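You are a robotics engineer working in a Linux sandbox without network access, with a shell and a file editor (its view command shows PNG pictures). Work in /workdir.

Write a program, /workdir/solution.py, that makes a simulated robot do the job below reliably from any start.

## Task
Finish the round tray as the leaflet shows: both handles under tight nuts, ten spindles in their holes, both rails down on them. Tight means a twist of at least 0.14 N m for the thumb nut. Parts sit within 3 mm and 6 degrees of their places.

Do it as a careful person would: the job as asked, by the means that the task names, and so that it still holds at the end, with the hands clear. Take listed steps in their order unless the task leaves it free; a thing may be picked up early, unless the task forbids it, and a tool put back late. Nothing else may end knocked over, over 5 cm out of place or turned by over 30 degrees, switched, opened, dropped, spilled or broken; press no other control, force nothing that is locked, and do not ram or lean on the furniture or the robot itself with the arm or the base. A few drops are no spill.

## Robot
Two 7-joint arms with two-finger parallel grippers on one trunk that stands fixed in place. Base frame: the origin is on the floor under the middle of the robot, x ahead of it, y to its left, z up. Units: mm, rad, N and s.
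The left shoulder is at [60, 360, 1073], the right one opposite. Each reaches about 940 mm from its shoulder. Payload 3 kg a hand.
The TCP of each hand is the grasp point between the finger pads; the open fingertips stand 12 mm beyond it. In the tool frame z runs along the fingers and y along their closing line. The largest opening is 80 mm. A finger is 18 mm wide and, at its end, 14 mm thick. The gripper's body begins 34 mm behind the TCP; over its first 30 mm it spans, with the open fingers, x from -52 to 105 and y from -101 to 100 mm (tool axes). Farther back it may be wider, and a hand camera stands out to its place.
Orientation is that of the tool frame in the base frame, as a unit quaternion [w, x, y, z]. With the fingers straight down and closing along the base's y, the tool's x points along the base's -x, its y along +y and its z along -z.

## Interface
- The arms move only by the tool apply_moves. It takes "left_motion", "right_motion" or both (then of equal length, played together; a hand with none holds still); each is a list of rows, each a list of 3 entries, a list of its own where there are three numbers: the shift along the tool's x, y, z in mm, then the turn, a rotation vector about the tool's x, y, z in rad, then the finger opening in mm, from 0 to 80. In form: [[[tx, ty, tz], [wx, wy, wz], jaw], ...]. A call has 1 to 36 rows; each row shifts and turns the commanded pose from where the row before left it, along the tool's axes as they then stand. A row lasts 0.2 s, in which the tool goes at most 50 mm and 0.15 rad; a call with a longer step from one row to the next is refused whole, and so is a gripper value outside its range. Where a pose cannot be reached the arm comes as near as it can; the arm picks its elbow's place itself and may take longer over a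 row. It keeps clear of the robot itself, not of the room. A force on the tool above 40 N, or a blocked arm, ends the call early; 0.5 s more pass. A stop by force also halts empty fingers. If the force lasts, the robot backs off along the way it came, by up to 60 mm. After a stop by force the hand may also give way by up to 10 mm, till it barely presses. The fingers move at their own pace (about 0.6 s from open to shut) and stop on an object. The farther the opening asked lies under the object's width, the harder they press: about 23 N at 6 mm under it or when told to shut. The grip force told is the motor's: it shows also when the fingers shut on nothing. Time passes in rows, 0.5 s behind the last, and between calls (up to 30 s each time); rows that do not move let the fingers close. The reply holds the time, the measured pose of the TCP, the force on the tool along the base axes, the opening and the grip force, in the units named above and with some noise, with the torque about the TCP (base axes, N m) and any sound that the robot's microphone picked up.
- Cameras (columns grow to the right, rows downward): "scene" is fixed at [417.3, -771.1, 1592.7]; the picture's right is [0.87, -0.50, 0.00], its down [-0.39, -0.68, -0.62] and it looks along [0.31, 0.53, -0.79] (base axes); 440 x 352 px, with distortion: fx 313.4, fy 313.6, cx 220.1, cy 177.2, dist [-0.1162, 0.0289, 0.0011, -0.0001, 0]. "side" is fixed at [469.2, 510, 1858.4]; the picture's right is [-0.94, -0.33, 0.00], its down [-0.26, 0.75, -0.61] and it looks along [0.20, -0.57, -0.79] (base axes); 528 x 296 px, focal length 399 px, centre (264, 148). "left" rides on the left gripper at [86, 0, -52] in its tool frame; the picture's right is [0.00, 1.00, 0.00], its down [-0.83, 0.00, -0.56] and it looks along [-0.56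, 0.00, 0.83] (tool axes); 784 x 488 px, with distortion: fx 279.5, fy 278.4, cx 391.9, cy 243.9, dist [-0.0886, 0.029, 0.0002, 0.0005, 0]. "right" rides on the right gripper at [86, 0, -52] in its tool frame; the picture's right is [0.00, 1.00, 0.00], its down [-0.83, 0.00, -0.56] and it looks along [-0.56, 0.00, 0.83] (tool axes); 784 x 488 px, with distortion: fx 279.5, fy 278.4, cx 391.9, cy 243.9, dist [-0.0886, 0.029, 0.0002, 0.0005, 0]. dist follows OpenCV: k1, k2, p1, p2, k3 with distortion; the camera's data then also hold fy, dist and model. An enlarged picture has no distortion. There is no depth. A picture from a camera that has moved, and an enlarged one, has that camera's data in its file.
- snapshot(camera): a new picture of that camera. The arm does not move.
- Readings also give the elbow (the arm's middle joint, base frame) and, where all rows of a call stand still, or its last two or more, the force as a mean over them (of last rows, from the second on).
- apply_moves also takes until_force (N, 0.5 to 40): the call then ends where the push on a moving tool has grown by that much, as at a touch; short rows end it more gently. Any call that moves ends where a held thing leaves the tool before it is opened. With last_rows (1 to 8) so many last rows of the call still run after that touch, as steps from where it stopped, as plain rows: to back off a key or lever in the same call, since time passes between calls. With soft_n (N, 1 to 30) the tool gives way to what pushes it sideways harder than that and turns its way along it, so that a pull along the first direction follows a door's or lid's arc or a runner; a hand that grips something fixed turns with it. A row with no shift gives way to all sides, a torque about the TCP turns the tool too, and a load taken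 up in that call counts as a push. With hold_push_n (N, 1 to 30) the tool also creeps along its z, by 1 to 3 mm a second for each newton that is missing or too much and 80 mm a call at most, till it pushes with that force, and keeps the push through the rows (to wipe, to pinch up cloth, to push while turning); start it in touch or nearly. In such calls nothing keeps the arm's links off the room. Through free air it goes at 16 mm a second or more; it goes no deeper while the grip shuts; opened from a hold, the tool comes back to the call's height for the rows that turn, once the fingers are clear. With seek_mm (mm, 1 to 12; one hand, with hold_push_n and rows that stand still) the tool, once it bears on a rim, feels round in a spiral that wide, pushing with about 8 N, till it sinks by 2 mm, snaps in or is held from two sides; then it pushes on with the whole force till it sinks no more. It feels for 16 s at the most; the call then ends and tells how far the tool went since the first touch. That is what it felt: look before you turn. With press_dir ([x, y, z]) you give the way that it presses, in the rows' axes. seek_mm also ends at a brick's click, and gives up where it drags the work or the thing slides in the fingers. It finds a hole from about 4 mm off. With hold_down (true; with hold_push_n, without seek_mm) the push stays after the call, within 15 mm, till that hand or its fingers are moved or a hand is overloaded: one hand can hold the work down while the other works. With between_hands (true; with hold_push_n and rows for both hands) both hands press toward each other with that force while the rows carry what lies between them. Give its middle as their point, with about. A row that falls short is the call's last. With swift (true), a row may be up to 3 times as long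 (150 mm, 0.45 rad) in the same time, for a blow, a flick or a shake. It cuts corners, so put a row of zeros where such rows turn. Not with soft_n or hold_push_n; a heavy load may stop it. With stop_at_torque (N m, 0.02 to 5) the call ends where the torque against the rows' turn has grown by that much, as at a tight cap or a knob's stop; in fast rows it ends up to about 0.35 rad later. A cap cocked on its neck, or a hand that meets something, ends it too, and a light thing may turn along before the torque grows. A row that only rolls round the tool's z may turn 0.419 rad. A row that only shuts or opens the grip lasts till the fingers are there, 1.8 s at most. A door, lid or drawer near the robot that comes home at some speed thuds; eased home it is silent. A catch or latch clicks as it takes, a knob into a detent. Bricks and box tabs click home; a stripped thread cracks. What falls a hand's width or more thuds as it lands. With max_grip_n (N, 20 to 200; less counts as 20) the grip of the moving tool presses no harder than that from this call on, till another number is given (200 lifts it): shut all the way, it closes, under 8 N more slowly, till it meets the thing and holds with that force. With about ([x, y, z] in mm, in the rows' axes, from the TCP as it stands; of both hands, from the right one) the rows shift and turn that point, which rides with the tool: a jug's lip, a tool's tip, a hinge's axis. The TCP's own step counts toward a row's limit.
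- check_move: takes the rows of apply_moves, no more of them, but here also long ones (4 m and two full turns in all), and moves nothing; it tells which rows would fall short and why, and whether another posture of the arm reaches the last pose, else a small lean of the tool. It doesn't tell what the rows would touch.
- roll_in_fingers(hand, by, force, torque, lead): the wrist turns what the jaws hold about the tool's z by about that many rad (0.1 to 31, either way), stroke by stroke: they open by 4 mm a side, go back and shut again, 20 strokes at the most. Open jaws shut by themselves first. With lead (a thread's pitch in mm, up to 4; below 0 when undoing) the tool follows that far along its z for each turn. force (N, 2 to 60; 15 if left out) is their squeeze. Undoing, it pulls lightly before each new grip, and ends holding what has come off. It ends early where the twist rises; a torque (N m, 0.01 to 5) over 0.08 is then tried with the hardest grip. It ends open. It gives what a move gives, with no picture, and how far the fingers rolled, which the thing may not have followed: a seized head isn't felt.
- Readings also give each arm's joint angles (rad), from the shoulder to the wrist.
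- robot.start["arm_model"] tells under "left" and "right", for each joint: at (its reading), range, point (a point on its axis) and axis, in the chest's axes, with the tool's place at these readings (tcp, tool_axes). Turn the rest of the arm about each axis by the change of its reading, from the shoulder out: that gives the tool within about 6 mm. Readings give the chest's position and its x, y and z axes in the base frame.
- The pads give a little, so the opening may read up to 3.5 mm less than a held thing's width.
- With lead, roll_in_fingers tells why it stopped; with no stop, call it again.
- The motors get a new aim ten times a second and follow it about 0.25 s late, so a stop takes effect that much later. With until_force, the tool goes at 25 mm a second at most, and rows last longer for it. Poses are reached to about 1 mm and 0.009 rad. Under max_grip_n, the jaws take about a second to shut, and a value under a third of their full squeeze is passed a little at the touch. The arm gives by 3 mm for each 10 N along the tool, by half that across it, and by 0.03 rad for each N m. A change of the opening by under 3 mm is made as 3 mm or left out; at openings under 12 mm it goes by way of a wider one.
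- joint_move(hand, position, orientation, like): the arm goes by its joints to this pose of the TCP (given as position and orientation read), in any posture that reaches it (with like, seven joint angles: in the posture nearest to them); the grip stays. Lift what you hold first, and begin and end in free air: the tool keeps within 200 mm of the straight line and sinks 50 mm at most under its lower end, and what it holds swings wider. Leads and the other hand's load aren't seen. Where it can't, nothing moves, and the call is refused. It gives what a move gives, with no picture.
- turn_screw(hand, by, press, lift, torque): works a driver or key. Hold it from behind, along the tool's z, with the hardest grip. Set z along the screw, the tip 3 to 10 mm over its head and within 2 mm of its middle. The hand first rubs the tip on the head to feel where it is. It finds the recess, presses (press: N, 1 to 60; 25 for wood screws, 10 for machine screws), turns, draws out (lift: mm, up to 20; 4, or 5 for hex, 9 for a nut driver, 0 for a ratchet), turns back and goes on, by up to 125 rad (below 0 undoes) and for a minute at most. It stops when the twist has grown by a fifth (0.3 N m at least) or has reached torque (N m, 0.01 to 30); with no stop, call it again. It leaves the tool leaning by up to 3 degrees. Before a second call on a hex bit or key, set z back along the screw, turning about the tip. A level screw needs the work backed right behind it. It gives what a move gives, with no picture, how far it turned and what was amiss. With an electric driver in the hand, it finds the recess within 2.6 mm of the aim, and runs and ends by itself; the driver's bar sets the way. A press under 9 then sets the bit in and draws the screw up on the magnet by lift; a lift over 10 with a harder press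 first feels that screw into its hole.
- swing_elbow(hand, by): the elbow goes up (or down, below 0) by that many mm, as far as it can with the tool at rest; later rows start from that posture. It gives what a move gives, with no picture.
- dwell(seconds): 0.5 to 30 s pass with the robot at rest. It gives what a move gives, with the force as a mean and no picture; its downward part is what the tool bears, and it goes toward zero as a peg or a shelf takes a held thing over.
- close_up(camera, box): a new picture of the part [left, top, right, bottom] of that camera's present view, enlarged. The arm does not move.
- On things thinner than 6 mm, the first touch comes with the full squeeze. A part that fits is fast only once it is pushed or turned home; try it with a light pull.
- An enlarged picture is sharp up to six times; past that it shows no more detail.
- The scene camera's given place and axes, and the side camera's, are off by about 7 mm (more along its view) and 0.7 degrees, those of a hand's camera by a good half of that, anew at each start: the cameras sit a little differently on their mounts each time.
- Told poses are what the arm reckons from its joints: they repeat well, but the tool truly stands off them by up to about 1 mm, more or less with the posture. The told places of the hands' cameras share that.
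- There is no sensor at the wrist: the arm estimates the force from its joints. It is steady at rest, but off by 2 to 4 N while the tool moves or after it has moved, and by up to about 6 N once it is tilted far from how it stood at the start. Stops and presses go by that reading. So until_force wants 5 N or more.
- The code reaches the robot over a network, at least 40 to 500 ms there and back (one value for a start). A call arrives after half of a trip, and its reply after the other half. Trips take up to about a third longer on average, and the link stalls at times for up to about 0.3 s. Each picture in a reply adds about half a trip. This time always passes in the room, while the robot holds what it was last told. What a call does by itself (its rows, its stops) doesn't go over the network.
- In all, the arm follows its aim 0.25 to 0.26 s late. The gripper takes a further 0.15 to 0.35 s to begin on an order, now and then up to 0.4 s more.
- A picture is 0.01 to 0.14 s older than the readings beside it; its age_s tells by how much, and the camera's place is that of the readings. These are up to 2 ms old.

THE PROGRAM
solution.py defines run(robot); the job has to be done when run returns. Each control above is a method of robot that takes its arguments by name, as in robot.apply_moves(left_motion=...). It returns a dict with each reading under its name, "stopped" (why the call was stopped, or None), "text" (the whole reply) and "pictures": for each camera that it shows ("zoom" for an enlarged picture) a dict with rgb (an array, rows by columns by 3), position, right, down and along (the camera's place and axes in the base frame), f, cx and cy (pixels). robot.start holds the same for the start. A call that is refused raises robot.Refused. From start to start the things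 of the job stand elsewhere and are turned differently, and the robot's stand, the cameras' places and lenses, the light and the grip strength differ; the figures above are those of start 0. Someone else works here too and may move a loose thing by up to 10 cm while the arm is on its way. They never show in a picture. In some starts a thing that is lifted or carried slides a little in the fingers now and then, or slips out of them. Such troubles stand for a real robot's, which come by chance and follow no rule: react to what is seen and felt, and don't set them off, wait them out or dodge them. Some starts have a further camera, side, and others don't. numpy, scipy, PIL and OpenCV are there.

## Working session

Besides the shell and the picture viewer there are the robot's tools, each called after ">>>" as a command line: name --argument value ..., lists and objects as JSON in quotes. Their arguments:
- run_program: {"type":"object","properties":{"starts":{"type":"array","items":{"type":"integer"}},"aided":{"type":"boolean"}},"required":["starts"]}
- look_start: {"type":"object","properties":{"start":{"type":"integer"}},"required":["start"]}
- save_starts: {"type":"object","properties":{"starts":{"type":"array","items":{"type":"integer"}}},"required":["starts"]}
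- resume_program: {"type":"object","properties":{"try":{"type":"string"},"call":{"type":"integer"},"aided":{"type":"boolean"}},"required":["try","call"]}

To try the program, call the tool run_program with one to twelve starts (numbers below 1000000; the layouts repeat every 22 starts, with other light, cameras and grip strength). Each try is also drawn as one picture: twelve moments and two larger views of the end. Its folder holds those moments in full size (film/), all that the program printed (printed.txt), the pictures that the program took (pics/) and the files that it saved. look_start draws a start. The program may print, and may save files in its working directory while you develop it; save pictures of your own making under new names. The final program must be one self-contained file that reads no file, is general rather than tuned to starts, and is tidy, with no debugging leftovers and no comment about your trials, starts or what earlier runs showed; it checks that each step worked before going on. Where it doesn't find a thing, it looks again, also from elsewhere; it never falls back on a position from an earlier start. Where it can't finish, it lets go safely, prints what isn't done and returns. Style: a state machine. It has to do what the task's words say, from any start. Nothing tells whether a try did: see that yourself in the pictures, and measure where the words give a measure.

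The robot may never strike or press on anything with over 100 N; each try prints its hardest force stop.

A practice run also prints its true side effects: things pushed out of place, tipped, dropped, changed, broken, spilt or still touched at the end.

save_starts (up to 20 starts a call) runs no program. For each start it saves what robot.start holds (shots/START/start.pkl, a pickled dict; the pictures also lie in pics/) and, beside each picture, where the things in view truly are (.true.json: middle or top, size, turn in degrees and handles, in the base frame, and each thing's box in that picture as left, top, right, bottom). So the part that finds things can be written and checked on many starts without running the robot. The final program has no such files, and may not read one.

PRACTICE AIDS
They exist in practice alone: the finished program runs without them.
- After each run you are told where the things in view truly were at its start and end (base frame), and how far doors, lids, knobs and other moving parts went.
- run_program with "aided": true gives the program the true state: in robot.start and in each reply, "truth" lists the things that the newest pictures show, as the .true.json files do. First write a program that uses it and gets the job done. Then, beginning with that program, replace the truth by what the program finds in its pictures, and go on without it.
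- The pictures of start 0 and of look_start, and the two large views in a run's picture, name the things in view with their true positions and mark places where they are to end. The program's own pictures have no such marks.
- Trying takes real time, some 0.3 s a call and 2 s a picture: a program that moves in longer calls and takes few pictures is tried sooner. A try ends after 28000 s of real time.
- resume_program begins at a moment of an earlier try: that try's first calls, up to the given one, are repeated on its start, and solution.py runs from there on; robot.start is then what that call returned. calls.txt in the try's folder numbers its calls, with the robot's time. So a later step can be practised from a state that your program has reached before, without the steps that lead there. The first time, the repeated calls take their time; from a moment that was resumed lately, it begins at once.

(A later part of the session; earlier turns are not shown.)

```bash
cd /workdir; sed -n 285,535p dev/src/5_job.py
```

```text
            afloat = abs(kind.bottom(found) - self.table - np.array(LEVELS)).min() if kind is NUT else 0
            fits.append((share - 0.025 * min(afloat, 3.5) - 0.001 * len(fits), share, found))
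        _, share, found = max(fits, key=lambda result: result[0])
        if kind in (NUT, SPINDLE):
            found = flat(*found[:3, 3], np.arctan2(found[1, 2], found[0, 2])) @ tipped(0, tilt(found), 0)
        return self.best_slide(views, kind, share, found, hiders)

    def find_fallen(self, views, kind, middle):
        """Looks for missing parts of a kind that lie anyhow, and looks closely at the likeliest places."""
        known = [cloud for part in self.loose + self.seated() for cloud in part.kind.shape.clouds(part.pose)]
        cuts = Cuts(views, kind.tint, middle, 300, 2.5, known)
        matches = [match for rest, turns, levels in kind.tumbles for match in islice(
            cuts.matches(kind.stencils(rest, turns, self.table + np.array(levels)), 0.25, kind.apart), 12)]
        guesses = [guess for guess, _ in sorted(matches, key=lambda match: -match[1]) if self.is_new(kind, guess, 12)]
        fits = [self.fit_fallen(views, kind, guess) for guess in guesses[:10]]
        fits = [(share, found) for share, found in fits
                if share > kind.sure - 0.2 and cuts.shows(carry(found, kind.within)) > 0.45]
        examined = []
        for _, guess in sorted(fits, key=lambda result: -result[0]):
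            point = kind.middle(guess)
            if self.missing(kind) > 0 and len(examined) < 4 and all(norm(point - at) > kind.apart for at in examined):
                examined.append(point)
                reach = norm(np.vstack(kind.held.clouds(guess)) - point, axis=1).max() + 12
                share, found = self.fit_fallen(self.look_round(point, reach), kind, guess)
                if share > kind.sure - (0.2 if kind in (NUT, SPINDLE) else 0.05) and self.is_new(kind, found, 12):
                    self.loose.append(Part(kind, found))

    def find_cocked(self, views, seat):
        """Looks for a part that hangs askew on its seat."""
        kind, goal = seat.kind, self.tray @ seat.place
        corners = np.vstack(kind.shape.clouds(goal))
        foot = flat(*goal[:2, 3], corners[:, 2].min())
        tilt = min(10 / norm(corners[:, :2] - goal[:2, 3], axis=1).max(), 0.3)
        tilts = [(0, 0, 0), *ring(tilt, 0, 8)]
        guesses = [foot @ pose(turn(way), (0, 0, kind.entry * lift)) @ inv(foot) @ goal
                   for way in tilts for lift in (0.2, 0.7)]
        fits = [fit(views, kind.shape, guess, (2, 2, 3, tilt / 2, tilt / 2, 0.02), 4.0, self.hiders(goal))
                for guess in guesses]
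        share, found = self.best_slide(views, kind, *max(fits, key=lambda result: result[1])[::-1], self.hiders(goal))
        if share > kind.sure:
            self.loose.append(Part(kind, found))

    # ---- moving

    def cruising(self, tool, top):
        """The pose, raised till the hand and what it holds pass over the height top."""
        held = [] if self.hold is None else self.part.kind.held.clouds(tool @ self.hold)
        bottom = min([lowest(tool, self.arm.jaw)] + [cloud[:, 2].min() for cloud in held])
        return raised(tool, max(top + 18 - bottom, 0))

    def travel(self, goal, jaw=None):
        """Goes up, and then over the goal. A part is carried no higher than its way needs."""
        top = self.tray[2, 3] + 76
        if self.hold is not None:
            way = np.linspace(self.arm.aim[:2, 3], goal[:2, 3], 20)
            points = self.obstacles(self.part)
            top = points[norm(points[:, None, :2] - way, axis=2).min(1) < 135, 2].max(initial=top - 76 + STUD_HEIGHT)
        over = self.cruising(self.arm.aim, top)
        if over[2, 3] > self.arm.aim[2, 3] + 3 and not self.arm.move(over, step=18):
            return False
        path = [self.cruising(tool, top) for tool in self.arm.way(over, self.cruising(goal, top), 30)]
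        return self.arm.move(*path, jaw=jaw, rest=3)

    def lower(self, goal, step=5.0, rest=2):
        return self.arm.move(goal, step=step, rest=rest, until_force=10)

    def holding(self):
        return abs(self.arm.width - self.plan.grip.width) < 3.0

    def take_hold(self):
        """Looks twice on the way down to the chosen part, and shuts the fingers on it. Tells whether they hold it."""
        part, grip, arm = self.part, self.plan.grip, self.arm
        if (self.travel(part.pose @ grip.tool, jaw=grip.jaw) and self.follow_part([self.look()], part)
                and self.lower(backed(part.pose @ grip.tool, 30)) and self.follow_part([self.look()], part)
                and self.lower(backed(part.pose @ grip.tool, 20), rest=0)
                and self.lower(part.pose @ grip.tool, step=4)):
            arm.set_jaw(0)
            if self.holding():
                self.hold = nudge(offset(arm.tool, part.pose @ grip.tool) * (1, 0, 1, 0, 1, 0)) @ inv(grip.tool)
                return True
            arm.set_jaw(grip.jaw)
        self.misses.append(part.pose @ grip.tool)
        return False

    def let_go(self):
        self.arm.move(self.arm.tool, rest=1)
        self.arm.set_jaw(min(max(self.plan.grip.jaw, self.arm.width + 8), 80))
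        self.hold = None

    def put_back(self):
        """Sets the held part down where it was taken."""
        goal = self.part.pose @ inv(self.hold)
        self.travel(goal)
        self.arm.move(goal, step=3, until_force=7)
        self.let_go()

    def lose(self, where):
        """Gives up the chosen part and has it looked for again. A rail may also have upset its spindles."""
        if self.hold is not None:
            self.let_go()
        self.loose = [part for part in self.loose if part is not self.part]
        if self.part.kind is RAIL and norm((where - self.tray[:3, 3])[:2]) > 50:
            self.leads.append(self.tray[:3, 3])
        self.leads.append(where)
        return State.SEARCH

    def draw(self, slack):
        """Draws what is held along the table, and backs off to take the load off it. Returns the way gone."""
        start = self.arm.tool[:3, 3]
        self.arm.move(flat(*self.shift) @ self.arm.aim, step=3, rest=2, until_force=22)
        self.arm.move(flat(*-slack * self.shift / norm(self.shift)) @ self.arm.tool, rest=1)
        return (self.arm.tool[:3, 3] - start) * (1, 1, 0)

    def planner(self, part, arm=None):
        push = 0.0 if self.shift is None else max(self.shift[0], 0)
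        return Planner(arm or self.arm, part, self.obstacles(part), self.table, self.misses, push)

    def adopt(self, part, plan):
        """Makes a plan the current one, if it can be carried out."""
        if plan.grip is not None:
            self.part, self.plan, part.pose, self.seat = part, plan, plan.start, plan.seat or self.seat
        return plan.grip is not None

    # ---- the states

    def park_left(self):
        self.idle.move(self.idle.mirrored(PARKED))
        return State.FIND_TRAY

    def find_tray(self):
        height = SHOULDER[2] - 20
        for x, y in LOOKOUTS:
            views = []
            for aside in (-130, 130):
                self.arm.move(tool_at((x, y + aside, height), 0), rest=2)
                views.append(self.look())
            self.tray = self.seek_tray(views, (x + 130, y), height - np.arange(150, 420, 8))
            if self.tray is not None:
                return State.CALIBRATE
        return State.LEAVE

    def calibrate(self):
        """Finds how the camera sits on the hand, from upright and leaning views of the tray and the fingers."""
        views = self.look_round(self.tray[:3, 3])
        for spot, lean in (((-40, -40, 140), (0, -0.35)), ((-20, 0, 140), (0.4, 0)), ((-40, 40, 140), (0, 0.35))):
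            self.arm.move(tool_at(self.tray[:3, 3] + spot, np.pi, lean), rest=3)
            views.append(self.look())
        rough = self.seek_tray(views[:4], self.tray[:3, 3], self.tray[2, 3] + np.arange(-24, 25, 4))
        found, share, shape = self.tray if rough is None else rough, 0.0, self.tray_shape(self.rows, TRAY_EDGE)
        for reach in (12, 6, 2):
            found, _ = fit(views, shape, found, (6, 6, 6, 0, 0, 0.04), reach, play=(4, 4, 4, 0.01, 0.01, 0.01))
            found = self.best_turn(views, found)
        for _ in range(3):
            remount_by_pads(views, (3, 3, 3, 0, 0, 0))
            found, share = fit(views, shape, found, (3, 3, 3, 0, 0, 0.01), 3, play=(0, 0, 0, 0.01, 0.01, 0.01))
        if share < 0.8:
            self.searches += 1
            return State.FIND_TRAY if self.searches < MOST_TRIES else State.LEAVE
        self.arm.mount, self.tray, self.home, self.searches = views[0].mount, found, found, 0
        self.leads = [self.home[:3, 3] + (*station, 0) for station in STATIONS[:2]]
        return State.SEARCH

    def search(self):
        """Looks round each lead, and finds the parts there anew."""
        if self.arm.side == 'left':
            return State.CHANGE_ARMS
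        while self.leads:
            views = self.look_round(self.leads.pop(0))
            middle = views[0].tool[:3, 3]
            aside = norm((middle - self.tray[:3, 3])[:2])
            if aside < 400 and not self.follow_tray(views) and not self.refind_tray():
                return State.LEAVE
            self.loose = [part for part in self.loose
                          if norm((part.at - middle)[:2]) > 240 or self.follow_part(views, part, 0.05)]
            if aside < 60 and self.seat is not None:
                self.review(views)
            for seat in self.seats if aside < 200 and self.seat is not None else ():
                if seat.kind is RAIL and not seat.filled and self.missing(RAIL) > 0:
                    self.find_cocked(views, seat)
            for kind in KINDS:
                if self.missing(kind) > 0 and (kind is not NUT or self.seat is None):
                    self.find(views, kind, middle)
            for kind in KINDS[::-1] if self.seat is not None else ():
                if self.missing(kind) > 0:
                    self.find_fallen(views, kind, middle)
        self.note_boards()
        return State.CHOOSE

    def note_boards(self):
        """The outlines of the spindles' holder and of the other board follow from the parts laid out on them."""
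        spindles, nuts = ([part.at for part in parts] for parts in (self.racked(), self.loose_of(NUT)))
        if len(spindles) > 7 and not len(self.holder):
            self.holder = np.vstack([board_under(spindles, (25, 30), self.table + HOLDER),
                                     board_under(spindles + nuts, (30, 35), self.table + BOARD)])
        others = self.loose_of(RAIL) + self.loose_of(HANDLE)
        if len(others) > 2 and not len(self.board):
            points = np.vstack([cloud for part in others for cloud in part.kind.shape.clouds(part.pose)])
            self.board = board_under(points, (30, 13), self.table + BOARD)

    def choose(self):
        """Decides on the next step."""
        seat = self.seat = next((seat for seat in self.seats if not seat.done), None) or self.seat
        if self.leads:
            return State.SEARCH
        self.shift = self.tray_shift()
        if self.shift is not None:
            return State.SLIDE_TRAY
        if seat.done:
            return State.INSPECT
        if seat.tries >= MOST_TRIES:
            return State.LEAVE
        if seat.filled:
            return State.RUN_DOWN
        if any(self.adopt(part, plan) for part, plan in self.plans(seat)):
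            seat.tries += 1
            return State.PICK
        if any(self.adopt(part, self.fetching(part)) for part in self.loose_of(seat.kind)):
            seat.tries += 1
            return State.CHANGE_ARMS
        if self.searches >= len(STATIONS):
            if self.detour == len(DETOURS) or not all(seat.done for seat in self.seats[:4]):
                return State.LEAVE
            # What is missing or cannot be taken may lie under the tray.
            self.detour, self.searches = self.detour + 1, 0
            return State.CHOOSE
        self.leads.append(self.home[:3, 3] + (*STATIONS[self.searches], 0))
        self.searches += 1
        return State.SEARCH

    def plans(self, seat):
        """Parts and plans that lead toward filling a seat, best first.

        What else lies on the tray is cleared away. A part that blocks the seat comes next, then one that has fallen.
        If that cannot be seated as it lies, it is set down on the tray, from where it can."""
        kind, racked = seat.kind, self.racked() if seat.kind is SPINDLE else []
        for part in self.loose:
            if part.kind is not kind and self.on_tray(part) and len(self.board):
                yield part, self.planner(part).staging(self.board.mean(0) + np.array(SPOTS[:5]) * 1.3)
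        parts = [part for part in self.loose_of(kind) if part not in racked]
        blocking = [part for part in parts if norm((part.pose - self.tray @ seat.place)[:2, 3]) < 20]
        parts.sort(key=lambda part: (abs(part.pose[2, 2]) > 0.99, norm((part.at - SHOULDER)[:2])))
        for part in blocking or parts:
            planner = self.planner(part)
            yield part, planner.seating(kind.grips, self.tray, [seat])
            if kind is SPINDLE:
                for row in self.rows:
                    yield part, planner.seating(kind.rescues, self.tray, [hole for hole in row[:-1] if not hole.filled])
            yield part, planner.staging(carry(self.tray, SPOTS[::-1] if kind in (HANDLE, NUT) else SPOTS))
        for part, self.shift in self.from_holder(racked) if racked and not blocking else ():
            yield part, self.planner(part).seating(kind.grips, self.tray, [seat])
```

```bash
cd /workdir; cat dev/src/3_parts.py; cat dev/src/4_arm.py
```

```text
# ---------------------------------------------------------------- the kit

TEAL, BRASS, PIN = (-1.0, 0.4, 0.0), (0.35, 0.0, -1.0), (0.6, 0.0, -1.0)

# The tray's own frame lies in the middle of its top, with x toward the far row of holes.
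TRAY_RADIUS, TRAY_HEIGHT, HOLE_RING, STUD_HEIGHT = 160.0, 39.5, 143.0, 16.0
ROW = np.radians([-40, -20, 0, 20, 40])
HOLES = [(side * HOLE_RING * np.cos(angle), side * HOLE_RING * np.sin(angle)) for side in (1, -1) for angle in ROW]
HOLE = ring(4.25, 0, 24)
TRAY_EDGE = [(ring(TRAY_RADIUS, 0, 200), PALE)]


def turned(profile, tone):
    return [(np.vstack([ring(*lower), ring(*upper)]), tone) for lower, upper in zip(profile, profile[1:])]


def spindle_shape(held):
    """About its middle, along z. Where it rests, its lower pin is in a hole and its upper one hardly shows."""
    def both_ends(profile, upper, lower):
        return turned(profile, upper), turned([(r, -z) for r, z in profile], lower)

    head, foot = both_ends([(8, 0), (7.7, 4.6), (5.0, 10.2), (8, 12), (8, 17)], TEAL, TEAL)
    upper_pin, lower_pin = both_ends([(4, 17), (4, 26.4), (2.85, 28)], PIN if held else None, None)
    return Shape(head + foot + upper_pin + (lower_pin if held else []))


def handle_shape():
    """From the middle between its feet, along x."""
    solids = [(np.vstack([ring(10.9, z, 32, (side * x, 0)) for z in (0, 2.5) for x in (36, 59)]), DARK)
              for side in (1, -1)]
    path = [(34, 2.5, 0)] + [(15 + 19 * np.cos(a), 14.3 + 19 * np.sin(a), a) for a in np.linspace(0, np.pi / 2, 5)]
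    path += [(-x, z, np.pi - a) for x, z, a in path[::-1]]
    hoops = [carry(pose(turn([0, -a, 0]), (x, 0, z)), ring(5, 0, 16)) for x, z, a in path]
    solids += [(np.vstack(pair), DARK) for pair in zip(hoops, hoops[1:])]
    return Shape(solids, [(ring(3.75, 2.5, 24, (side * 58, 0)), PALE) for side in (1, -1)])


def rail_shape():
    """From under its middle hole, with x out of the bend."""
    def at(angle, radius=HOLE_RING):
        return radius * np.cos(angle) - HOLE_RING, radius * np.sin(angle)

    angles = np.radians(np.linspace(-42, 42, 17))
    cuts = [np.array([(*at(a, HOLE_RING + w), z) for w in (-9.9, 9.9) for z in (0.7, 13.3)]) for a in angles]
    solids = [(np.vstack(pair), DARK) for pair in zip(cuts, cuts[1:])]
    solids += [(np.vstack([ring(9.9, z, 32, at(a)) for z in (0.7, 13.3)]), DARK) for a in angles[[0, -1]]]
    return Shape(solids, [(ring(4.7, 13.5, 24, at(a)), DARK) for a in ROW])


def nut_shape():
    """From its underside, along z."""
    return Shape(turned([(7.3, 0), (7, 2), (7, 4.5), (10.2, 7.5), (10.2, 17.3), (7, 20), (1, 21)], BRASS))


def ramp(value, low, high):
    return np.clip((value - low) / (high - low), 0, 1)


def ratio(rgb, upper, lower):
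    return np.log((rgb[..., upper] + 8) / (rgb[..., lower] + 8))


def white(rgb):
    return rgb[..., 2] / 255


def dark(rgb):
    green = cv2.GaussianBlur(rgb[..., 1], (0, 0), 1) + 1
    return ramp(green / cv2.morphologyEx(green, cv2.MORPH_CLOSE, np.ones((61, 61))), 0.8, 0.45)


def teal(rgb):
    return ramp(ratio(rgb, 1, 0), 0.0, 0.25) * ramp(ratio(rgb, 2, 1), -0.4, -0.25)


def brass(rgb):
    yellow = cv2.GaussianBlur(np.minimum(ratio(rgb, 0, 2), ratio(rgb, 1, 2)), (0, 0), 1)
    yellower = ramp(cv2.morphologyEx(yellow, cv2.MORPH_TOPHAT, np.ones((61, 61))), 0.2, 0.5)
    return cv2.morphologyEx(yellower, cv2.MORPH_CLOSE, np.ones((9, 9)))


def every(degrees, span=360):
    return np.radians(np.arange(0, span, degrees))


@dataclass(eq=False)
class Grip:
    tool: np.ndarray        # in the part's axes
    width: float            # the opening that is read when it holds
    jaw: float              # the opening with which the part is approached and let go
    dislike: float


def pinches(middle, pitches, width, jaw, dislike=0.0, pad=(0, 0)):
    """Grips that pitch about the closing line of a tool's pose, and hold with that point (x, z) of the pads."""
    return [Grip(middle @ nudge([0, 0, 0, 0, pitch, 0]) @ flat(-pad[0], 0, -pad[1]), width, jaw, dislike)
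            for pitch in pitches]


def flush(middle, width, jaw):
    """Grips with either edge of the pads, for a part that has come to rest against something."""
    return [grip for side in (5.5, -5.5) for grip in pinches(middle, [0], width, jaw, 3.0, pad=(side, 9.5))]


def slanting(height, width, jaw):
    """Grips across a lying part at a slant, for where the hand has no room square to it."""
    across = tool_at((0, 0, height), 0) @ nudge([0, 0, 0, 0, np.pi / 2, 0])
    return [grip for slant in (0.35, -0.35, 0.7, -0.7) for grip in pinches(
        across @ flat(0, 0, 0, slant), (0, 0.3, -0.3), width, jaw + 18 * abs(slant), 4 + 4 * abs(slant), pad=(0, 9.5))]


@dataclass(eq=False)
class Kind:
    name: str
    shape: Shape            # as it shows where it rests
    held: Shape             # as it shows in the air
    tint: object            # tells for each pixel how like the part's colour it is
    sure: float             # the share of its outline that must be borne out
    rest: tuple             # how it is laid out: a pose, the turns that differ, and the levels over the table
    tumbles: list           # the same for the ways in which it may lie after a fall
    apart: float            # the least distance between two of them
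    alike: list             # the turns that leave it the same
    grips: list             # those for taking it as it is laid out
    rescues: list           # those for taking it after a fall
    stances: list           # the tilts at which it may be set down, each with a slack
    entry: float            # how far over its seat it first meets it
    wobble: tuple           # how far it is apt to shift in the fingers, ahead and down, and to roll and pitch

    def __post_init__(self):
        self.clouds = [cloud for cloud, tone in self.shape.solids if tone is not None]
        self.within = np.array([cloud.mean(0) for cloud in self.clouds])

    def middle(self, where):
        points = np.vstack(self.held.clouds(where))
        return (points.min(0) + points.max(0)) / 2

    def bottom(self, where):
        return np.vstack(self.held.clouds(where))[:, 2].min()

    def stencils(self, rest, turns, levels):
        """For each turn and level: its pose, the middles of its solids, and points close round its footprint."""
        footprint = np.full((300, 300), 255, np.uint8)
        for cloud in self.clouds:
            corners = (carry(rest, cloud)[:, :2] + 150).round().astype(np.int32)
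            cv2.fillConvexPoly(footprint, cv2.convexHull(corners), 0)
        grown = (cv2.distanceTransform(footprint, cv2.DIST_L2, 5) < 6).astype(np.uint8)
        border = cv2.findContours(grown, cv2.RETR_EXTERNAL, cv2.CHAIN_APPROX_NONE)[0][0][:, 0] - 150.0
        border = border[::max(len(border) // 20, 8)]
        middles = carry(rest, self.within)
        nearest = norm(border[:, None] - middles[None, :, :2], axis=2).argmin(1)
        around = carry(inv(rest), np.column_stack([border, middles[nearest, 2]]))
        return [(flat(0, 0, level, yaw) @ rest, self.within, around) for level in levels for yaw in turns]


def tipped(about_x, about_y, height):
    return pose(turn([about_x, about_y, 0]), (0, 0, height))


BOARD, HOLDER = 9.0, 21.0
LEVELS, ANY_LEVEL = (0.0, BOARD, HOLDER, TRAY_HEIGHT), np.arange(0, 55, 7)
ROUND = [flat(0, 0, 0, yaw) for yaw in every(15)]
NUT_WIDTH, NUT_JAW = 19.3, 31.0
SLIGHT, STEEP = sorted(np.arange(-11, 12) * 0.06, key=abs), np.arange(-22, 23) * 0.08
ENDWISE, ACROSS = tipped(np.pi / 2, 0, 0), np.pi / 2 + np.arange(-3, 4) * 0.15

HANDLE = Kind(
    'handle', handle_shape(), handle_shape(), dark, sure=0.72, apart=25, entry=15,
    wobble=(1, 0.3, 0.04, 0.03), rest=(flat(0, 0, 0), every(5, 180), LEVELS),
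    tumbles=[(lying, every(8), ANY_LEVEL)
             for lying in (flat(0, 0, 0), tipped(0, 0.45, 20), tipped(0.6, 0, 6), tipped(1.75, 0, 10.9))],
    alike=[flat(0, 0, 0), flat(0, 0, 0, np.pi)],
    grips=pinches(tool_at((0, 0, 26.5), 0), SLIGHT, 9.4, 26),
    rescues=pinches(tool_at((0, 0, 19), np.pi / 2), STEEP[abs(STEEP) > 0.7], 77, 80, pad=(-5.5, 7.8))
    + [grip for roll in STEEP[::2]
       for grip in pinches(tool_at((0, 0, 33.3), 0, (0, roll)), (0, -0.3, 0.3), 9.4, 20, pad=(0, 10))],
    stances=[(0, 0.45), (1.75, 0.2)])
NUT = Kind(
    'nut', nut_shape(), nut_shape(), brass, sure=0.65, apart=18, entry=4.8, wobble=(1, 0.3, 0.005, 0.015),
    rest=(flat(0, 0, 0), [0], LEVELS),
    tumbles=[(flat(0, 0, 0), [0], LEVELS), (tipped(np.pi, 0, 21), [0], LEVELS),
             (tipped(np.pi / 2, 0, 10.2), every(30), LEVELS)],
    alike=ROUND,
    grips=pinches(tool_at((0, 0, 17), 0), SLIGHT, NUT_WIDTH, NUT_JAW),
    rescues=pinches(tool_at((0, 0, 14), 0), STEEP, NUT_WIDTH, NUT_JAW, pad=(-3, 8))
    + pinches(tool_at((0, 0, 12), 0), ACROSS, NUT_WIDTH, 27, 2.0, pad=(0, 9.5))
    + pinches(tool_at((0, 0, 9.5), 0), np.pi + np.arange(-6, 7) * 0.15, NUT_WIDTH, 27, 2.0, pad=(0, 9.5))
    + pinches(raised(ENDWISE, 10.5), [0], 20.3, NUT_JAW, pad=(0, 8)) + flush(raised(ENDWISE, 10.5), 20.3, 28)
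    + flush(tool_at((0, 0, 14), 0), NUT_WIDTH, 27) + flush(flat(0, 0, 9.5), NUT_WIDTH, 27) + slanting(10.5, 21, 24),
    stances=[(0, 0.27), (np.pi / 2, 0.25), (np.pi, 0.1)])
SPINDLE = Kind(
    'spindle', spindle_shape(False), spindle_shape(True), teal, sure=0.75, apart=15, entry=11,
    wobble=(2.5, 2.5, 0.005, 0.06), rest=(flat(0, 0, 17), [0], [HOLDER]),
    tumbles=[(flat(0, 0, 17), [0], ANY_LEVEL), (tipped(np.pi / 2, 0, 8), every(15, 180), ANY_LEVEL)],
    alike=ROUND + [alike @ tipped(np.pi, 0, 0) for alike in ROUND],
    grips=pinches(tool_at((0, 0, 12), 0), SLIGHT, 15.1, 28),
    rescues=pinches(tool_at((0, 0, 10), 0), STEEP, 15.1, 28, pad=(-5.5, 7.8))
    + [grip for z in (0, 14) for grip in pinches(tool_at((0, 0, z), 0), ACROSS, 15.1, 24, 2.0, pad=(0, 9.5))]
    + pinches(ENDWISE, [0], 55.3, 66, 2.0, pad=(0, 7.8)) + flush(ENDWISE, 55.3, 64) + slanting(0, 16, 24),
    stances=[(np.pi / 2, 0.06)])
RAIL_GRIPS = [grip for a, side in product(np.radians([0, -10, 10, -20, 20]), (1, -1)) for grip in pinches(
    tool_at((HOLE_RING * (np.cos(a) - 1), HOLE_RING * np.sin(a), 15.5), a + side * np.pi / 2),
    SLIGHT, 20.2, 32, 2 * abs(a))]
RAIL = Kind(
    'rail', rail_shape(), rail_shape(), dark, sure=0.76, apart=22, entry=11, wobble=(1, 0.3, 0.007, 0.03),
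    rest=(flat(0, 0, 0), every(4), LEVELS),
    tumbles=[(flat(0, 0, 0), every(6), np.arange(0, 92, 7))],
    alike=[flat(0, 0, 0)], grips=RAIL_GRIPS, rescues=[], stances=[(0, 0.06)])
RAIL_SLIDES = [flat(-HOLE_RING, 0, 0, angle) @ flat(HOLE_RING, 0, 0) for angle in ROW if angle]
KINDS = (HANDLE, NUT, SPINDLE, RAIL)

NUT_SET_ON, NUT_DOWN, PITCH, NUT_TWIST = 10.0, 4.0, 1.0, 0.145


@dataclass(eq=False)
class Part:
    kind: Kind
    pose: np.ndarray

    @property
    def at(self):
        return self.pose[:3, 3]


@dataclass(eq=False)
class Seat:
    name: str
    kind: Kind
    place: np.ndarray       # in the tray's frame
    filled: bool = False
    done: bool = False
    tries: int = 0
    bias: float = None      # by how much the camera overrates the height of its nut


def board_under(points, margins, height):
    """Points on the top of an oblong board that stands out by two margins round some things, the long way first."""
    middle, size, degrees = cv2.minAreaRect(np.float32(points)[:, :2].copy())
    halves = np.array(size) / 2 + (margins if size[0] > size[1] else margins[::-1])
    top = block(*(np.linspace(-half, half, int(half / 2.5)) for half in halves), [height])
    return carry(flat(*middle, 0, np.radians(degrees)), top)


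def leaflet():
    """The seats in the order in which the leaflet fills them."""
    sides = (('left', 122), ('right', -122))
    seats = [Seat(f'{side} handle', HANDLE, flat(0, y, 0)) for side, y in sides]
    seats += [Seat(f'{row} {side} nut', NUT, flat(x, y, NUT_SET_ON))
              for row, x in (('near', -58), ('far', 58)) for side, y in sides]
    for row, holes, yaw in (('far', HOLES[:5], 0), ('near', HOLES[5:], np.pi)):
        seats += [Seat(f'{row} spindle {k + 1}', SPINDLE, flat(*hole, 17)) for k, hole in enumerate(holes)]
        seats.append(Seat(f'{row} rail', RAIL, flat(*holes[2], 34, yaw)))
    return seats


# ---------------------------------------------------------------- the arm

class Arm:
    """One arm. It keeps track of the commanded pose and turns goals into rows."""

    def __init__(self, robot, side):
        self.robot, self.side, self.jaw, self.mount = robot, side, 80.0, np.zeros(6)
        self.mirror = np.diag([1, 1 if side == 'right' else -1, 1, 1])
        self.read(robot.start)

    def mirrored(self, tool):
        """The arms are mirror images. This turns a pose of this arm into that of the right one, and back."""
        return self.mirror @ tool @ self.mirror

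    def way(self, start, end, step):
        return [self.mirrored(tool) for tool in between(self.mirrored(start), self.mirrored(end), step)]

    def read(self, reply, aim=None):
        w, x, y, z = reply[self.side + '_orientation']
        self.tool = pose(Rotation.from_quat([x, y, z, w]).as_matrix(), reply[self.side + '_position'])
        self.width = reply[self.side + '_width']
        self.stopped = reply['stopped']
        self.astray = aim is not None and (bool(self.stopped) or norm(offset(aim, self.tool)[:3]) > 4)
        self.aim = self.tool if aim is None or self.astray else aim @ nudge(0.4 * offset(aim, self.tool))

    def play(self, steps, jaws, **guard):
        """Plays steps (shift and turn) with their openings, one a row. Tells whether the arm got to the end."""
        for first in range(0, len(steps), 36):
            rows, aim = [], self.aim
            for step, jaw in zip(steps[first:first + 36], jaws[first:]):
                rows.append([step[:3].tolist(), step[3:].tolist(), float(jaw)])
                aim = aim @ nudge(step)
            self.jaw = rows[-1][2]
            self.read(self.robot.apply_moves(**{self.side + '_motion': rows}, **guard), aim)
            if self.astray:
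                return False
        return True

    def move(self, *goals, step=30.0, jaw=None, rest=0, **guard):
        """Goes to the goals one after the other, along straight lines, and then rests for so many rows."""
        steps, aim = [], self.aim
        for goal in goals:
            for waypoint in self.way(aim, goal, step):
                exact = offset(aim, waypoint)
                steps.append(np.concatenate([exact[:3].round(1), exact[3:].round(3)]))
                aim = aim @ nudge(steps[-1])
        steps += [np.zeros(6)] * rest
        return self.play(steps, [self.jaw if jaw is None else jaw] * len(steps), **guard)

    def set_jaw(self, jaw, **guard):
        return self.move(jaw=jaw, rest=2, **guard)


# ---------------------------------------------------------------- choosing how to hold

FINGERTIPS, FINGERS = 13.0, slice(6)


@cache
def hand_boxes(jaw):
    """The hand in the tool's axes, as the low and the high corners of boxes."""
    half = jaw / 2
    finger = [((-9.5, half, -11), (9.5, half + 14.5, FINGERTIPS)), ((-11, half + 5, -18), (11, half + 22, -11)),
              ((-12, half + 5, -34), (12, half + 26, -18))]
    other = [((x0, -y1, z0), (x1, -y0, z1)) for (x0, y0, z0), (x1, y1, z1) in finger]
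    body, back = ((-20, -105, -112), (20, 105, -34)), ((-52, -18, -100), (-20, 18, -45))
    camera, wrist = ((20, -15, -100), (105, 15, -49)), ((-48, -90, -260), (48, 90, -105))
    return np.array([*finger, *other, body, back, camera, wrist], float)


def lowest(tool, jaw, boxes=slice(None)):
    """The height of the hand's lowest point."""
    return tool[2, 3] + (hand_boxes(jaw)[boxes] * tool[2, :3]).min(1).sum(1).min()


def stretch(tool):
    """How far the arm is stretched, from the shoulder to the wrist."""
    way = tool[:3, 3] - 207 * tool[:3, 2] - SHOULDER
    along = way @ tool[:3, 2]
    return np.hypot(along, norm(way - along * tool[:3, 2]) - 88)


def strain(tool):
    """How awkward a pose is for the right arm: endless where it is out of reach."""
    length = stretch(tool)
    if length > 706 or tool[2, 2] > -np.cos(1.0):
        return np.inf
    yaw, lean = yaw_and_lean(tool)
    roll = yaw - bearing(tool[:3, 3])
    if not -1.9 < roll < 3.55:
        return np.inf
    return 4 * norm(lean) + 3 * min(tool[2, 0], 0) ** 2 + 0.05 * abs(roll - 1.5) + 0.06 * max(length - 694, 0)


def crowding(tool, jaw, obstacles, target):
    """How close the hand comes to the obstacles on its way down, and how much they hide the target."""
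    boxes = hand_boxes(jaw)
    points = carry(inv(tool), np.vstack([obstacles[obstacles[:, 2] > tool[2, 3] - 70 + rise] - rise * UP
                                         for rise in (0, 15, 30, 50)]))[:, None]
    gap = norm(np.maximum(np.maximum(boxes[:, 0] - points, points - boxes[:, 1]), 0), axis=2).min(initial=50)
    if gap < 1.5:
        return np.inf
    sight = carry(raised(tool, 20), CAMERA[:3, 3]) - target
    along = (obstacles - target) @ sight / norm(sight)
    beside = norm(np.cross(obstacles - target, sight / norm(sight)), axis=1)[along > 12].min(initial=50)
    return 0.025 * max(11 - gap, 0) ** 2 + 0.1 * max(12 - beside, 0)


@dataclass(eq=False)
class Plan:
    cost: float = np.inf
    grip: Grip = None
    start: np.ndarray = None    # the part's pose, as the grip counts it
    seat: Seat = None           # the seat that it goes to, if any
    goal: np.ndarray = None     # its turn in that seat, or else the pose in which it is set down


class Planner:
    """Chooses how to take a part and where to bring it. It shuns the poses in which the tool has missed."""

    def __init__(self, arm, part, obstacles, table, misses, push):
        self.arm, self.part, self.kind, self.floor = arm, part, part.kind, part.kind.bottom(part.pose)
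        self.obstacles, self.table, self.misses, self.push = obstacles, table, misses, push

    def round_about(self, point, floor):
        """The obstacles near a point, without the floor right under it."""
        distances = norm(self.obstacles - point, axis=1)
        return self.obstacles[(distances < 220) & ((self.obstacles[:, 2] > floor + 3) | (distances > 55))]

    def best(self, poses, grip, near, floor, push=0.0, bound=np.inf):
        """The cost and the index of that pose of the part which suits a grip best."""
        options = [(strain(self.arm.mirrored(flat(push, 0, 0) @ tool)), index, tool)
                   for index, tool in enumerate(where @ grip.tool for where in poses)
                   if lowest(tool, grip.jaw, FINGERS) > floor + 1.5 and lowest(tool, grip.jaw) > self.table + 1.5]
        best = bound, None
        for cost, index, tool in sorted(options):
            if cost < best[0]:
                misses = sum(norm((tool - miss)[:3] * (1, 1, 1, 0.03)) < 0.7 for miss in self.misses)
                cost += crowding(tool, grip.jaw, near, carry(tool, (0, 0, 10))) + (4 * misses if misses < 3 else np.inf)
                best = (cost, index) if cost < best[0] else best
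        return best

    def taking(self, grip):
        starts = [self.part.pose @ alike for alike in self.kind.alike]
        cost, index = self.best(starts, grip, self.round_about(self.part.at, self.floor), self.floor, self.push)
        return Plan() if index is None else Plan(cost + grip.dislike, grip, starts[index])

    def holding(self):
        """The best plan that only takes hold."""
        return min(map(self.taking, self.kind.grips), key=lambda plan: plan.cost)

    def seating(self, grips, tray, seats):
        """The best plan that ends in one of the seats."""
        best = Plan()
        for grip in grips:
            lean = np.pi - tilt(grip.tool)
            plan = self.taking(grip) if lean < 1 and 4 * lean + grip.dislike < best.cost else Plan()
            for seat in seats if plan.cost < best.cost else ():
                goals = [tray @ seat.place @ alike for alike in self.kind.alike]
                near = self.round_about(goals[0][:3, 3], -np.inf)
                cost, index = self.best(goals, grip, near, self.table, bound=best.cost - plan.cost)
                if index is not None:
                    best = Plan(plan.cost + cost, grip, plan.start, seat, self.kind.alike[index])
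        return best

    def staging(self, spots):
        """The best plan that sets the part down on one of the spots, the earlier the better, upright if it can."""
        best = Plan()
        plans = sorted(map(self.taking, self.kind.grips + self.kind.rescues), key=lambda plan: plan.cost)
        for rank, spot in enumerate(spots):
            near = self.round_about(spot, spot[2])
            standing = near[near[:, 2] > spot[2] + 3, :2]
            for plan in plans:
                for dislike, stance in self.stances(plan.grip) if plan.cost < best.cost else ():
                    spare = best.cost - plan.cost - dislike - rank
                    goals = [flat(*spot, yaw) @ stance for yaw in every(30) if spare > 0]
                    goals = [goal for goal in goals if self.suits(goal, standing)]
                    cost, index = self.best(goals, plan.grip, near, spot[2], bound=spare)
                    if index is not None:
                        best = Plan(plan.cost + dislike + rank + cost, plan.grip, plan.start, None, goals[index])
        return best

    def stances(self, grip):
        """The poses, over the origin, in which the part can be let go, each after how much that is disliked."""
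        for lean, (angle, slack) in product(np.arange(-12, 13) * 0.08, self.kind.stances):
            where = tool_at((0, 0, 0), 0, (lean, 0)) @ inv(grip.tool)
            if abs(tilt(where) - angle) < slack:
                foot = np.array([*self.kind.middle(where)[:2], self.kind.bottom(where)])
                yield 10 * angle + 6 * abs(tilt(where) - angle), flat(*-foot) @ where

    def suits(self, goal, standing):
        """Whether the part has room in this pose. If it lies, its top must face the robot, or it can't be raised."""
        return ((abs(goal[2, 2]) > 0.7 or goal[0, 2] < -0.9)
                and norm(standing[:, None] - carry(goal, self.kind.within)[:, :2], axis=2).min(initial=50) > 24)
```

```bash
cd /workdir; cat /tmp/x7.py; echo ------; cat /tmp/x9.py; echo -----; cat dev/debug.py; cat dev/build.py
```

```text
REC = []
def cycles(job):
    arm = job.arm; last = {}; rd = arm.read; rng = np.random.default_rng(int(abs(job.mount[0]) * 1e6) + 7)
    def read(reply, aim=None): last.update(h='heard' in reply['text'], f=np.array(reply['right_ft_force']), t=np.array(reply['right_ft_torque']), want=aim); rd(reply, aim)
    arm.read = read; job.seat.filled = False
    def note(): return dict(tool=arm.tool.copy(), w=arm.width, stop=arm.stopped, **last)
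    def state():
        v = [job.look()]; job.seat.filled = True; there = job.follow_tray(v); job.seat.filled = False
        sh, T = job.refit(v, RAIL, job.tray @ job.seat.place, (1, 1, 2, .04, .04, .01))
        return sh > .68 and norm((T - job.tray @ job.seat.place)[:3, 3]) < 2.6, T, sh
    good, T, sh = state(); say('FIRST', good, sh)
    later = [(-1.6, -0.4)] * 30 + [(0.3, 1.1)] * 30
    spans = [(-0.4, 0.3)] * 36 + (later if rng.random() < 0.5 else later[::-1])
    for n, span in enumerate(spans if good else []):
        base = job.tray @ job.seat.place @ job.plan.grip.tool; r = dict(n=n, base=base, tray=job.tray, grip=job.plan.grip.tool); REC.append(r)
        arm.move(base, step=1, rest=2, jaw=26); r['a'] = note()
        arm.set_jaw(0); r['g'] = note(); g = arm.tool.copy()
        bad = 'regrip' if not job.holding() or arm.stopped or last['h'] or r['a']['h'] or r['a']['stop'] else ''
        if not bad:
            h = r['h'] = rng.uniform(*span); side = nudge([rng.normal(0, .25), rng.normal(0, .35), 0, 0, 0, rng.normal(0, .003)]); o = offset(base, g)
            at = base @ nudge(o * (1, 0, 1, 1, 1, 0)) @ side
            arm.move(raised(at, 2.2), step=1.2, rest=1); r['u'] = note()
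            arm.move(raised(at, h), step=0.6, rest=2); r['d'] = note()
            bad = 'held' if not job.holding() or arm.stopped or last['h'] or r['u']['h'] or abs(arm.width - r['g']['w']) > 0.25 else ''
        if not bad:
            if h < -0.4: arm.move(arm.tool, rest=1); r['x'] = note()
            arm.set_jaw(26); r['o'] = note()
            bad = 'open' if last['h'] or arm.stopped else ''
        if not bad and n % 6 == 5:
            good, T, sh = state(); r['T'] = T; bad = '' if good else 'seen'
        r['bad'] = bad; pickle.dump(REC, open('rec.pkl', 'wb'))
        if bad: say('BAD', n, bad); job.look(); break
def HOOK(job, state):
    if state is State.CHOOSE and not job.seats[0].done:
        for s in job.seats[:12]: s.done = True
    if state is State.CHECK and job.seat.kind is RAIL: cycles(job); return None
    if _n['calls'] > 330: return None
    return state
------
REC = []; rng = np.random.default_rng(int(time.time() * 1000) % 1000003)
def cycles(job):
    arm = job.arm; last = {}; rd = arm.read
    def read(reply, aim=None): last.update(h='heard' in reply['text'], f=np.array(reply['right_ft_force']), t=np.array(reply['right_ft_torque']), want=aim); rd(reply, aim)
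    arm.read = read; job.seat.filled = False
    def note(): return dict(tool=arm.tool.copy(), w=arm.width, stop=arm.stopped, call=_n['calls'], **last)
    def state():
        v = [job.look()]; job.seat.filled = True; there = job.follow_tray(v); job.seat.filled = False
        sh, T = job.refit(v, RAIL, job.tray @ job.seat.place, (1, 1, 2, .04, .04, .01)); o = offset(job.tray @ job.seat.place, T)
        return sh > .68 and norm(o[:3]) < 2.4 and norm(o[3:5]) < 0.04, T, sh
    good, T, sh = state(); say('FIRST', good, sh); rel = arm.tool.copy(); base = job.tray @ job.seat.place @ job.plan.grip.tool; w0 = arm.width; w0 = None
    for n in range(NMAX - len(REC) if good else 0):
        r = dict(n=n, base=base); REC.append(r); goal = base.copy(); goal[:2, 3] = base[:2, 3] + np.clip((rel - base)[:2, 3], -.5, .5)
        for k in range(3):
            arm.move(raised(goal, 0 if k == 0 else 1.5), goal, step=1.5, rest=2, jaw=26)
            if abs(offset(goal, arm.tool)[1]) < 0.35 and abs(offset(goal, arm.tool)[5]) < .006: break
        r['a'] = note(); arm.set_jaw(0); r['g'] = note(); g = arm.tool.copy(); w0 = w0 or arm.width
        bad = 'regrip' if not job.holding() or arm.stopped or last['h'] or r['a']['h'] or r['a']['stop'] else ''
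        if not bad and abs(arm.width - w0) > 0.25:
            arm.set_jaw(26); good, T, sh = state(); r['T'] = T; r['bad'] = 'odd' if good else 'hung'; pickle.dump(REC, open('rec.pkl', 'wb'))
            if good: continue
            say('BAD', n, 'hung'); break
        if not bad:
            h = r['h'] = rng.uniform(*SPAN); at = base @ nudge(offset(base, g) * (1, 0, 1, 1, 1, 0))
            arm.move(raised(at, h + 1.5), raised(at, h), step=1.0, rest=2); r['d'] = note()
            bad = 'held' if not job.holding() or arm.stopped or last['h'] else ''
        if not bad:
            rel = arm.tool.copy(); arm.set_jaw(26); r['o'] = note()
            bad = 'open' if last['h'] or arm.stopped else ''
        if not bad and (n % 5 == 4 or abs((arm.tool - rel)[2, 3]) > .25):
            good, T, sh = state(); r['T'] = T; bad = '' if good else 'seen'
        r['bad'] = bad; pickle.dump(REC, open('rec.pkl', 'wb'))
        if bad: say('BAD', n, bad); job.look(); break
    del arm.read; arm.set_jaw(32)
SPAN, NMAX = (0.5, 2.8), 90
_review = Job.review
def review(self, views):
    _review(self, views)
    for s in self.seats[:12]: s.done = True
Job.review = review
_missing = Job.missing
Job.missing = lambda self, kind: _missing(self, kind) if kind in (SPINDLE, RAIL) or self.seat is None else 0
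def HOOK(job, state):
    if state is State.CHOOSE and not job.seats[0].done:
        for s in job.seats[:12]: s.done = True
    if state is State.CHECK and job.seat.kind is RAIL:
        cycles(job)
        if len(REC) >= NMAX: return None
    if _n['calls'] > 1100 or state is State.INSPECT or job.searches > 2: return None
    return state
-----


# ======== dev only
import pickle, time, traceback, sys
np.set_printoptions(precision=2, suppress=True, linewidth=250)
_log = open('debug.txt', 'w'); _n = dict(calls=0, clock=0, pics=0, truth=None, t0=time.process_time())
def say(*a): print(*a, file=_log, flush=True)
def six(T): o = offset(np.eye(4), T); return np.r_[o[:3], np.degrees(o[3:])]
class Spy:
    def __init__(s, r): s._r = r; s.start = r.start; s.Refused = r.Refused
    def __getattr__(s, name):
        f = getattr(s._r, name)
        def call(**kw):
            rep = f(**kw); _n['calls'] += 1
            if 'clock' in rep: _n['clock'] = rep['clock']
            if rep.get('truth'): _n['truth'] = rep['truth']
            if name in ('snapshot', 'close_up'): say(f"  #{_n['calls']} {name}")
            elif 'right_position' in rep:
                sd = 'left' if 'left_motion' in kw else 'right'
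                w, x, y, z = rep[sd + '_orientation']; T = pose(Rotation.from_quat([x, y, z, w]).as_matrix(), rep[sd + '_position']); yaw, lean = yaw_and_lean(T)
                extra = [l for l in rep['text'].split('\n') if l and not l.startswith(('left_', 'right_', 'chest', 'clock', 'right joints', 'left joints', 'stopped in'))]
                say(f"  #{_n['calls']} t{rep['clock']:.0f} {name[:5]}{'L' * (sd == 'left')} n{len(kw.get(sd + '_motion', []))}", T[:3, 3].round(1), 'y%.2f' % yaw, lean, 'f', np.array(rep[sd + '_ft_force']), 'w', rep[sd + '_width'], ('g%.0f' % rep[sd + '_grip_force']) if rep[sd + '_grip_force'] > 5 else '', ('STOP ' + rep['stopped'][:150]) if rep['stopped'] else '', extra or '')
            return rep
        return call
_fit = fit
def fit(views, shape, guess, spread, reach=3.0, hiders=(), about=None, play=None):
    T, sh = _fit(views, shape, guess, spread, reach, hiders, about, play)
    name = next((k.name + ('-held' if about is not None else '') for k in KINDS if shape is k.shape or shape is k.held), 'tray')
    if name == 'tray' and not np.any(spread): say(f'       marks {sh:.2f}')
    elif sys._getframe(2).f_code.co_name != 'find' and sys._getframe(1).f_code.co_name not in ('fit_fallen', '<listcomp>', 'find_cocked') and sys._getframe(3).f_code.co_name != 'review':
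        say(f'     fit {name} v{len(views)} r{reach} {sh:.2f}', T[:3, 3].round(1), 'd', np.r_[(T - guess)[:3, 3], np.degrees(Rotation.from_matrix(T[:3, :3] @ guess[:3, :3].T).as_rotvec())].round(1))
    return T, sh
Job.mount = property(lambda j: j.arm.mount, lambda j, m: setattr(j.arm, 'mount', m))
def _pack(job):
    def enc(v):
        if isinstance(v, Part): return ('P', v.kind.name, v.pose, job.loose.index(v) if v in job.loose else -1)
        if isinstance(v, Plan): return ('L', v.cost, vars(v.grip), v.start, None if v.seat is None else job.seats.index(v.seat), v.goal)
        if isinstance(v, Seat): return ('S', job.seats.index(v))
        return v
    d = {k: enc(v) for k, v in vars(job).items() if k not in ('robot', 'arm', 'idle', 'seats', 'loose', 'rows')}; d['mount'] = job.arm.mount
    return d, [{k: v for k, v in vars(s).items() if k != 'kind'} for s in job.seats], [{**vars(p), 'kind': p.kind.name} for p in job.loose], job.arm.jaw
def _unpack(job, packed):
    d, seats, loose, jaw = packed; K = {k.name: k for k in KINDS}
    for s, v in zip(job.seats, seats): vars(s).update(v)
    job.loose = [Part(**{**p, 'kind': K[p['kind']]}) for p in loose]; job.arm.jaw = jaw
    for k, v in d.items():
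        if isinstance(v, tuple) and v and isinstance(v[0], str) and v[0] == 'L': v = Plan(v[1], Grip(**v[2]), v[3], None if v[4] is None else job.seats[v[4]], v[5])
        elif isinstance(v, tuple) and v and isinstance(v[0], str): v = job.seats[v[1]] if v[0] == 'S' else job.loose[v[3]] if v[3] >= 0 else Part(K[v[1]], v[2])
        setattr(job, k, v)
_ff = Job.fit_fallen if 'Spy' in globals() else None
def _fit_fallen(self, views, kind, guess):
    sh, T = _ff(self, views, kind, guess)
    if sh > kind.sure - 0.2: say(f"     fallen {kind.name} {'zoom' if views[0].focal[0] > 290 else 'wide'} {sh:.2f}", kind.middle(T).round(1), 'tilt %.0f' % np.degrees(tilt(T)))
    return sh, T
if _ff: Job.fit_fallen = _fit_fallen
RESUME = None
STOP_AFTER = None
def HOOK(job, state): return state
def run(robot):
    job = Job(Spy(robot)); state = State.PARK_LEFT; states = {}
    if RESUME:
        name, packed, _n['calls'] = pickle.loads(RESUME); _unpack(job, packed); state = State[name]
    try:
        while state is not None:
            state = HOOK(job, state)
            if state is None: break
            states[_n['calls']] = (state.name, pickle.loads(pickle.dumps(_pack(job))), _n['calls']); pickle.dump(states, open('states.pkl', 'wb'))
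            say(f"== {state.name} call {_n['calls']} t{_n['clock']:.0f} cpu{time.process_time() - _n['t0']:.0f}", job.seat.name if job.seat else '', f'try{job.seat.tries}' if job.seat else '')
            new = getattr(job, state.name.lower())()
            if state is State.LEAVE: break
            if state is State.SEARCH: say('   loose', ' '.join(f"{p.kind.name[0]}({p.at[0]:.0f},{p.at[1]:.0f},{p.at[2]:.0f}{'' if abs(p.pose[2,2])>.99 else ' t%.0f' % np.degrees(tilt(p.pose))})" for p in job.loose))
            if state is State.CHOOSE and new is State.PICK:
                P = job.plan; a = P.start @ P.grip.tool; b = (P.goal if P.seat is None else job.tray @ P.seat.place @ P.goal) @ P.grip.tool
                say('   plan', job.part.kind.name, 'cost %.1f w%.0f' % (P.cost, P.grip.width), a[:3, 3].round(), 'y%.2f' % yaw_and_lean(a)[0], yaw_and_lean(a)[1], '->', P.seat.name if P.seat else 'stage t%.0f' % np.degrees(tilt(P.goal)), b[:3, 3].round(), 'y%.2f' % yaw_and_lean(b)[0], yaw_and_lean(b)[1])
            state = new
    except Exception:
        say(traceback.format_exc()); print(traceback.format_exc()[-600:])
"""python3 dev/build.py final | dev [run_folder call] [extra.py]"""
import sys,glob,pickle
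src=''.join(open(f).read() for f in sorted(glob.glob('/workdir/dev/src/*.py')))
if sys.argv[1]=='dev':
    src+=open('/workdir/dev/debug.py').read(); a=sys.argv[2:]
    if a and not a[0].endswith('.py'):
        st=pickle.load(open(f'/workdir/runs/{a[0]}/states.pkl','rb'))[int(a[1])]; src+='RESUME = %r\n'%pickle.dumps(st); a=a[2:]; print('resume in',st[0])
    if a: src+=open(a[0]).read()
open('/workdir/solution.py','w').write(src); compile(src,'solution.py','exec')
```

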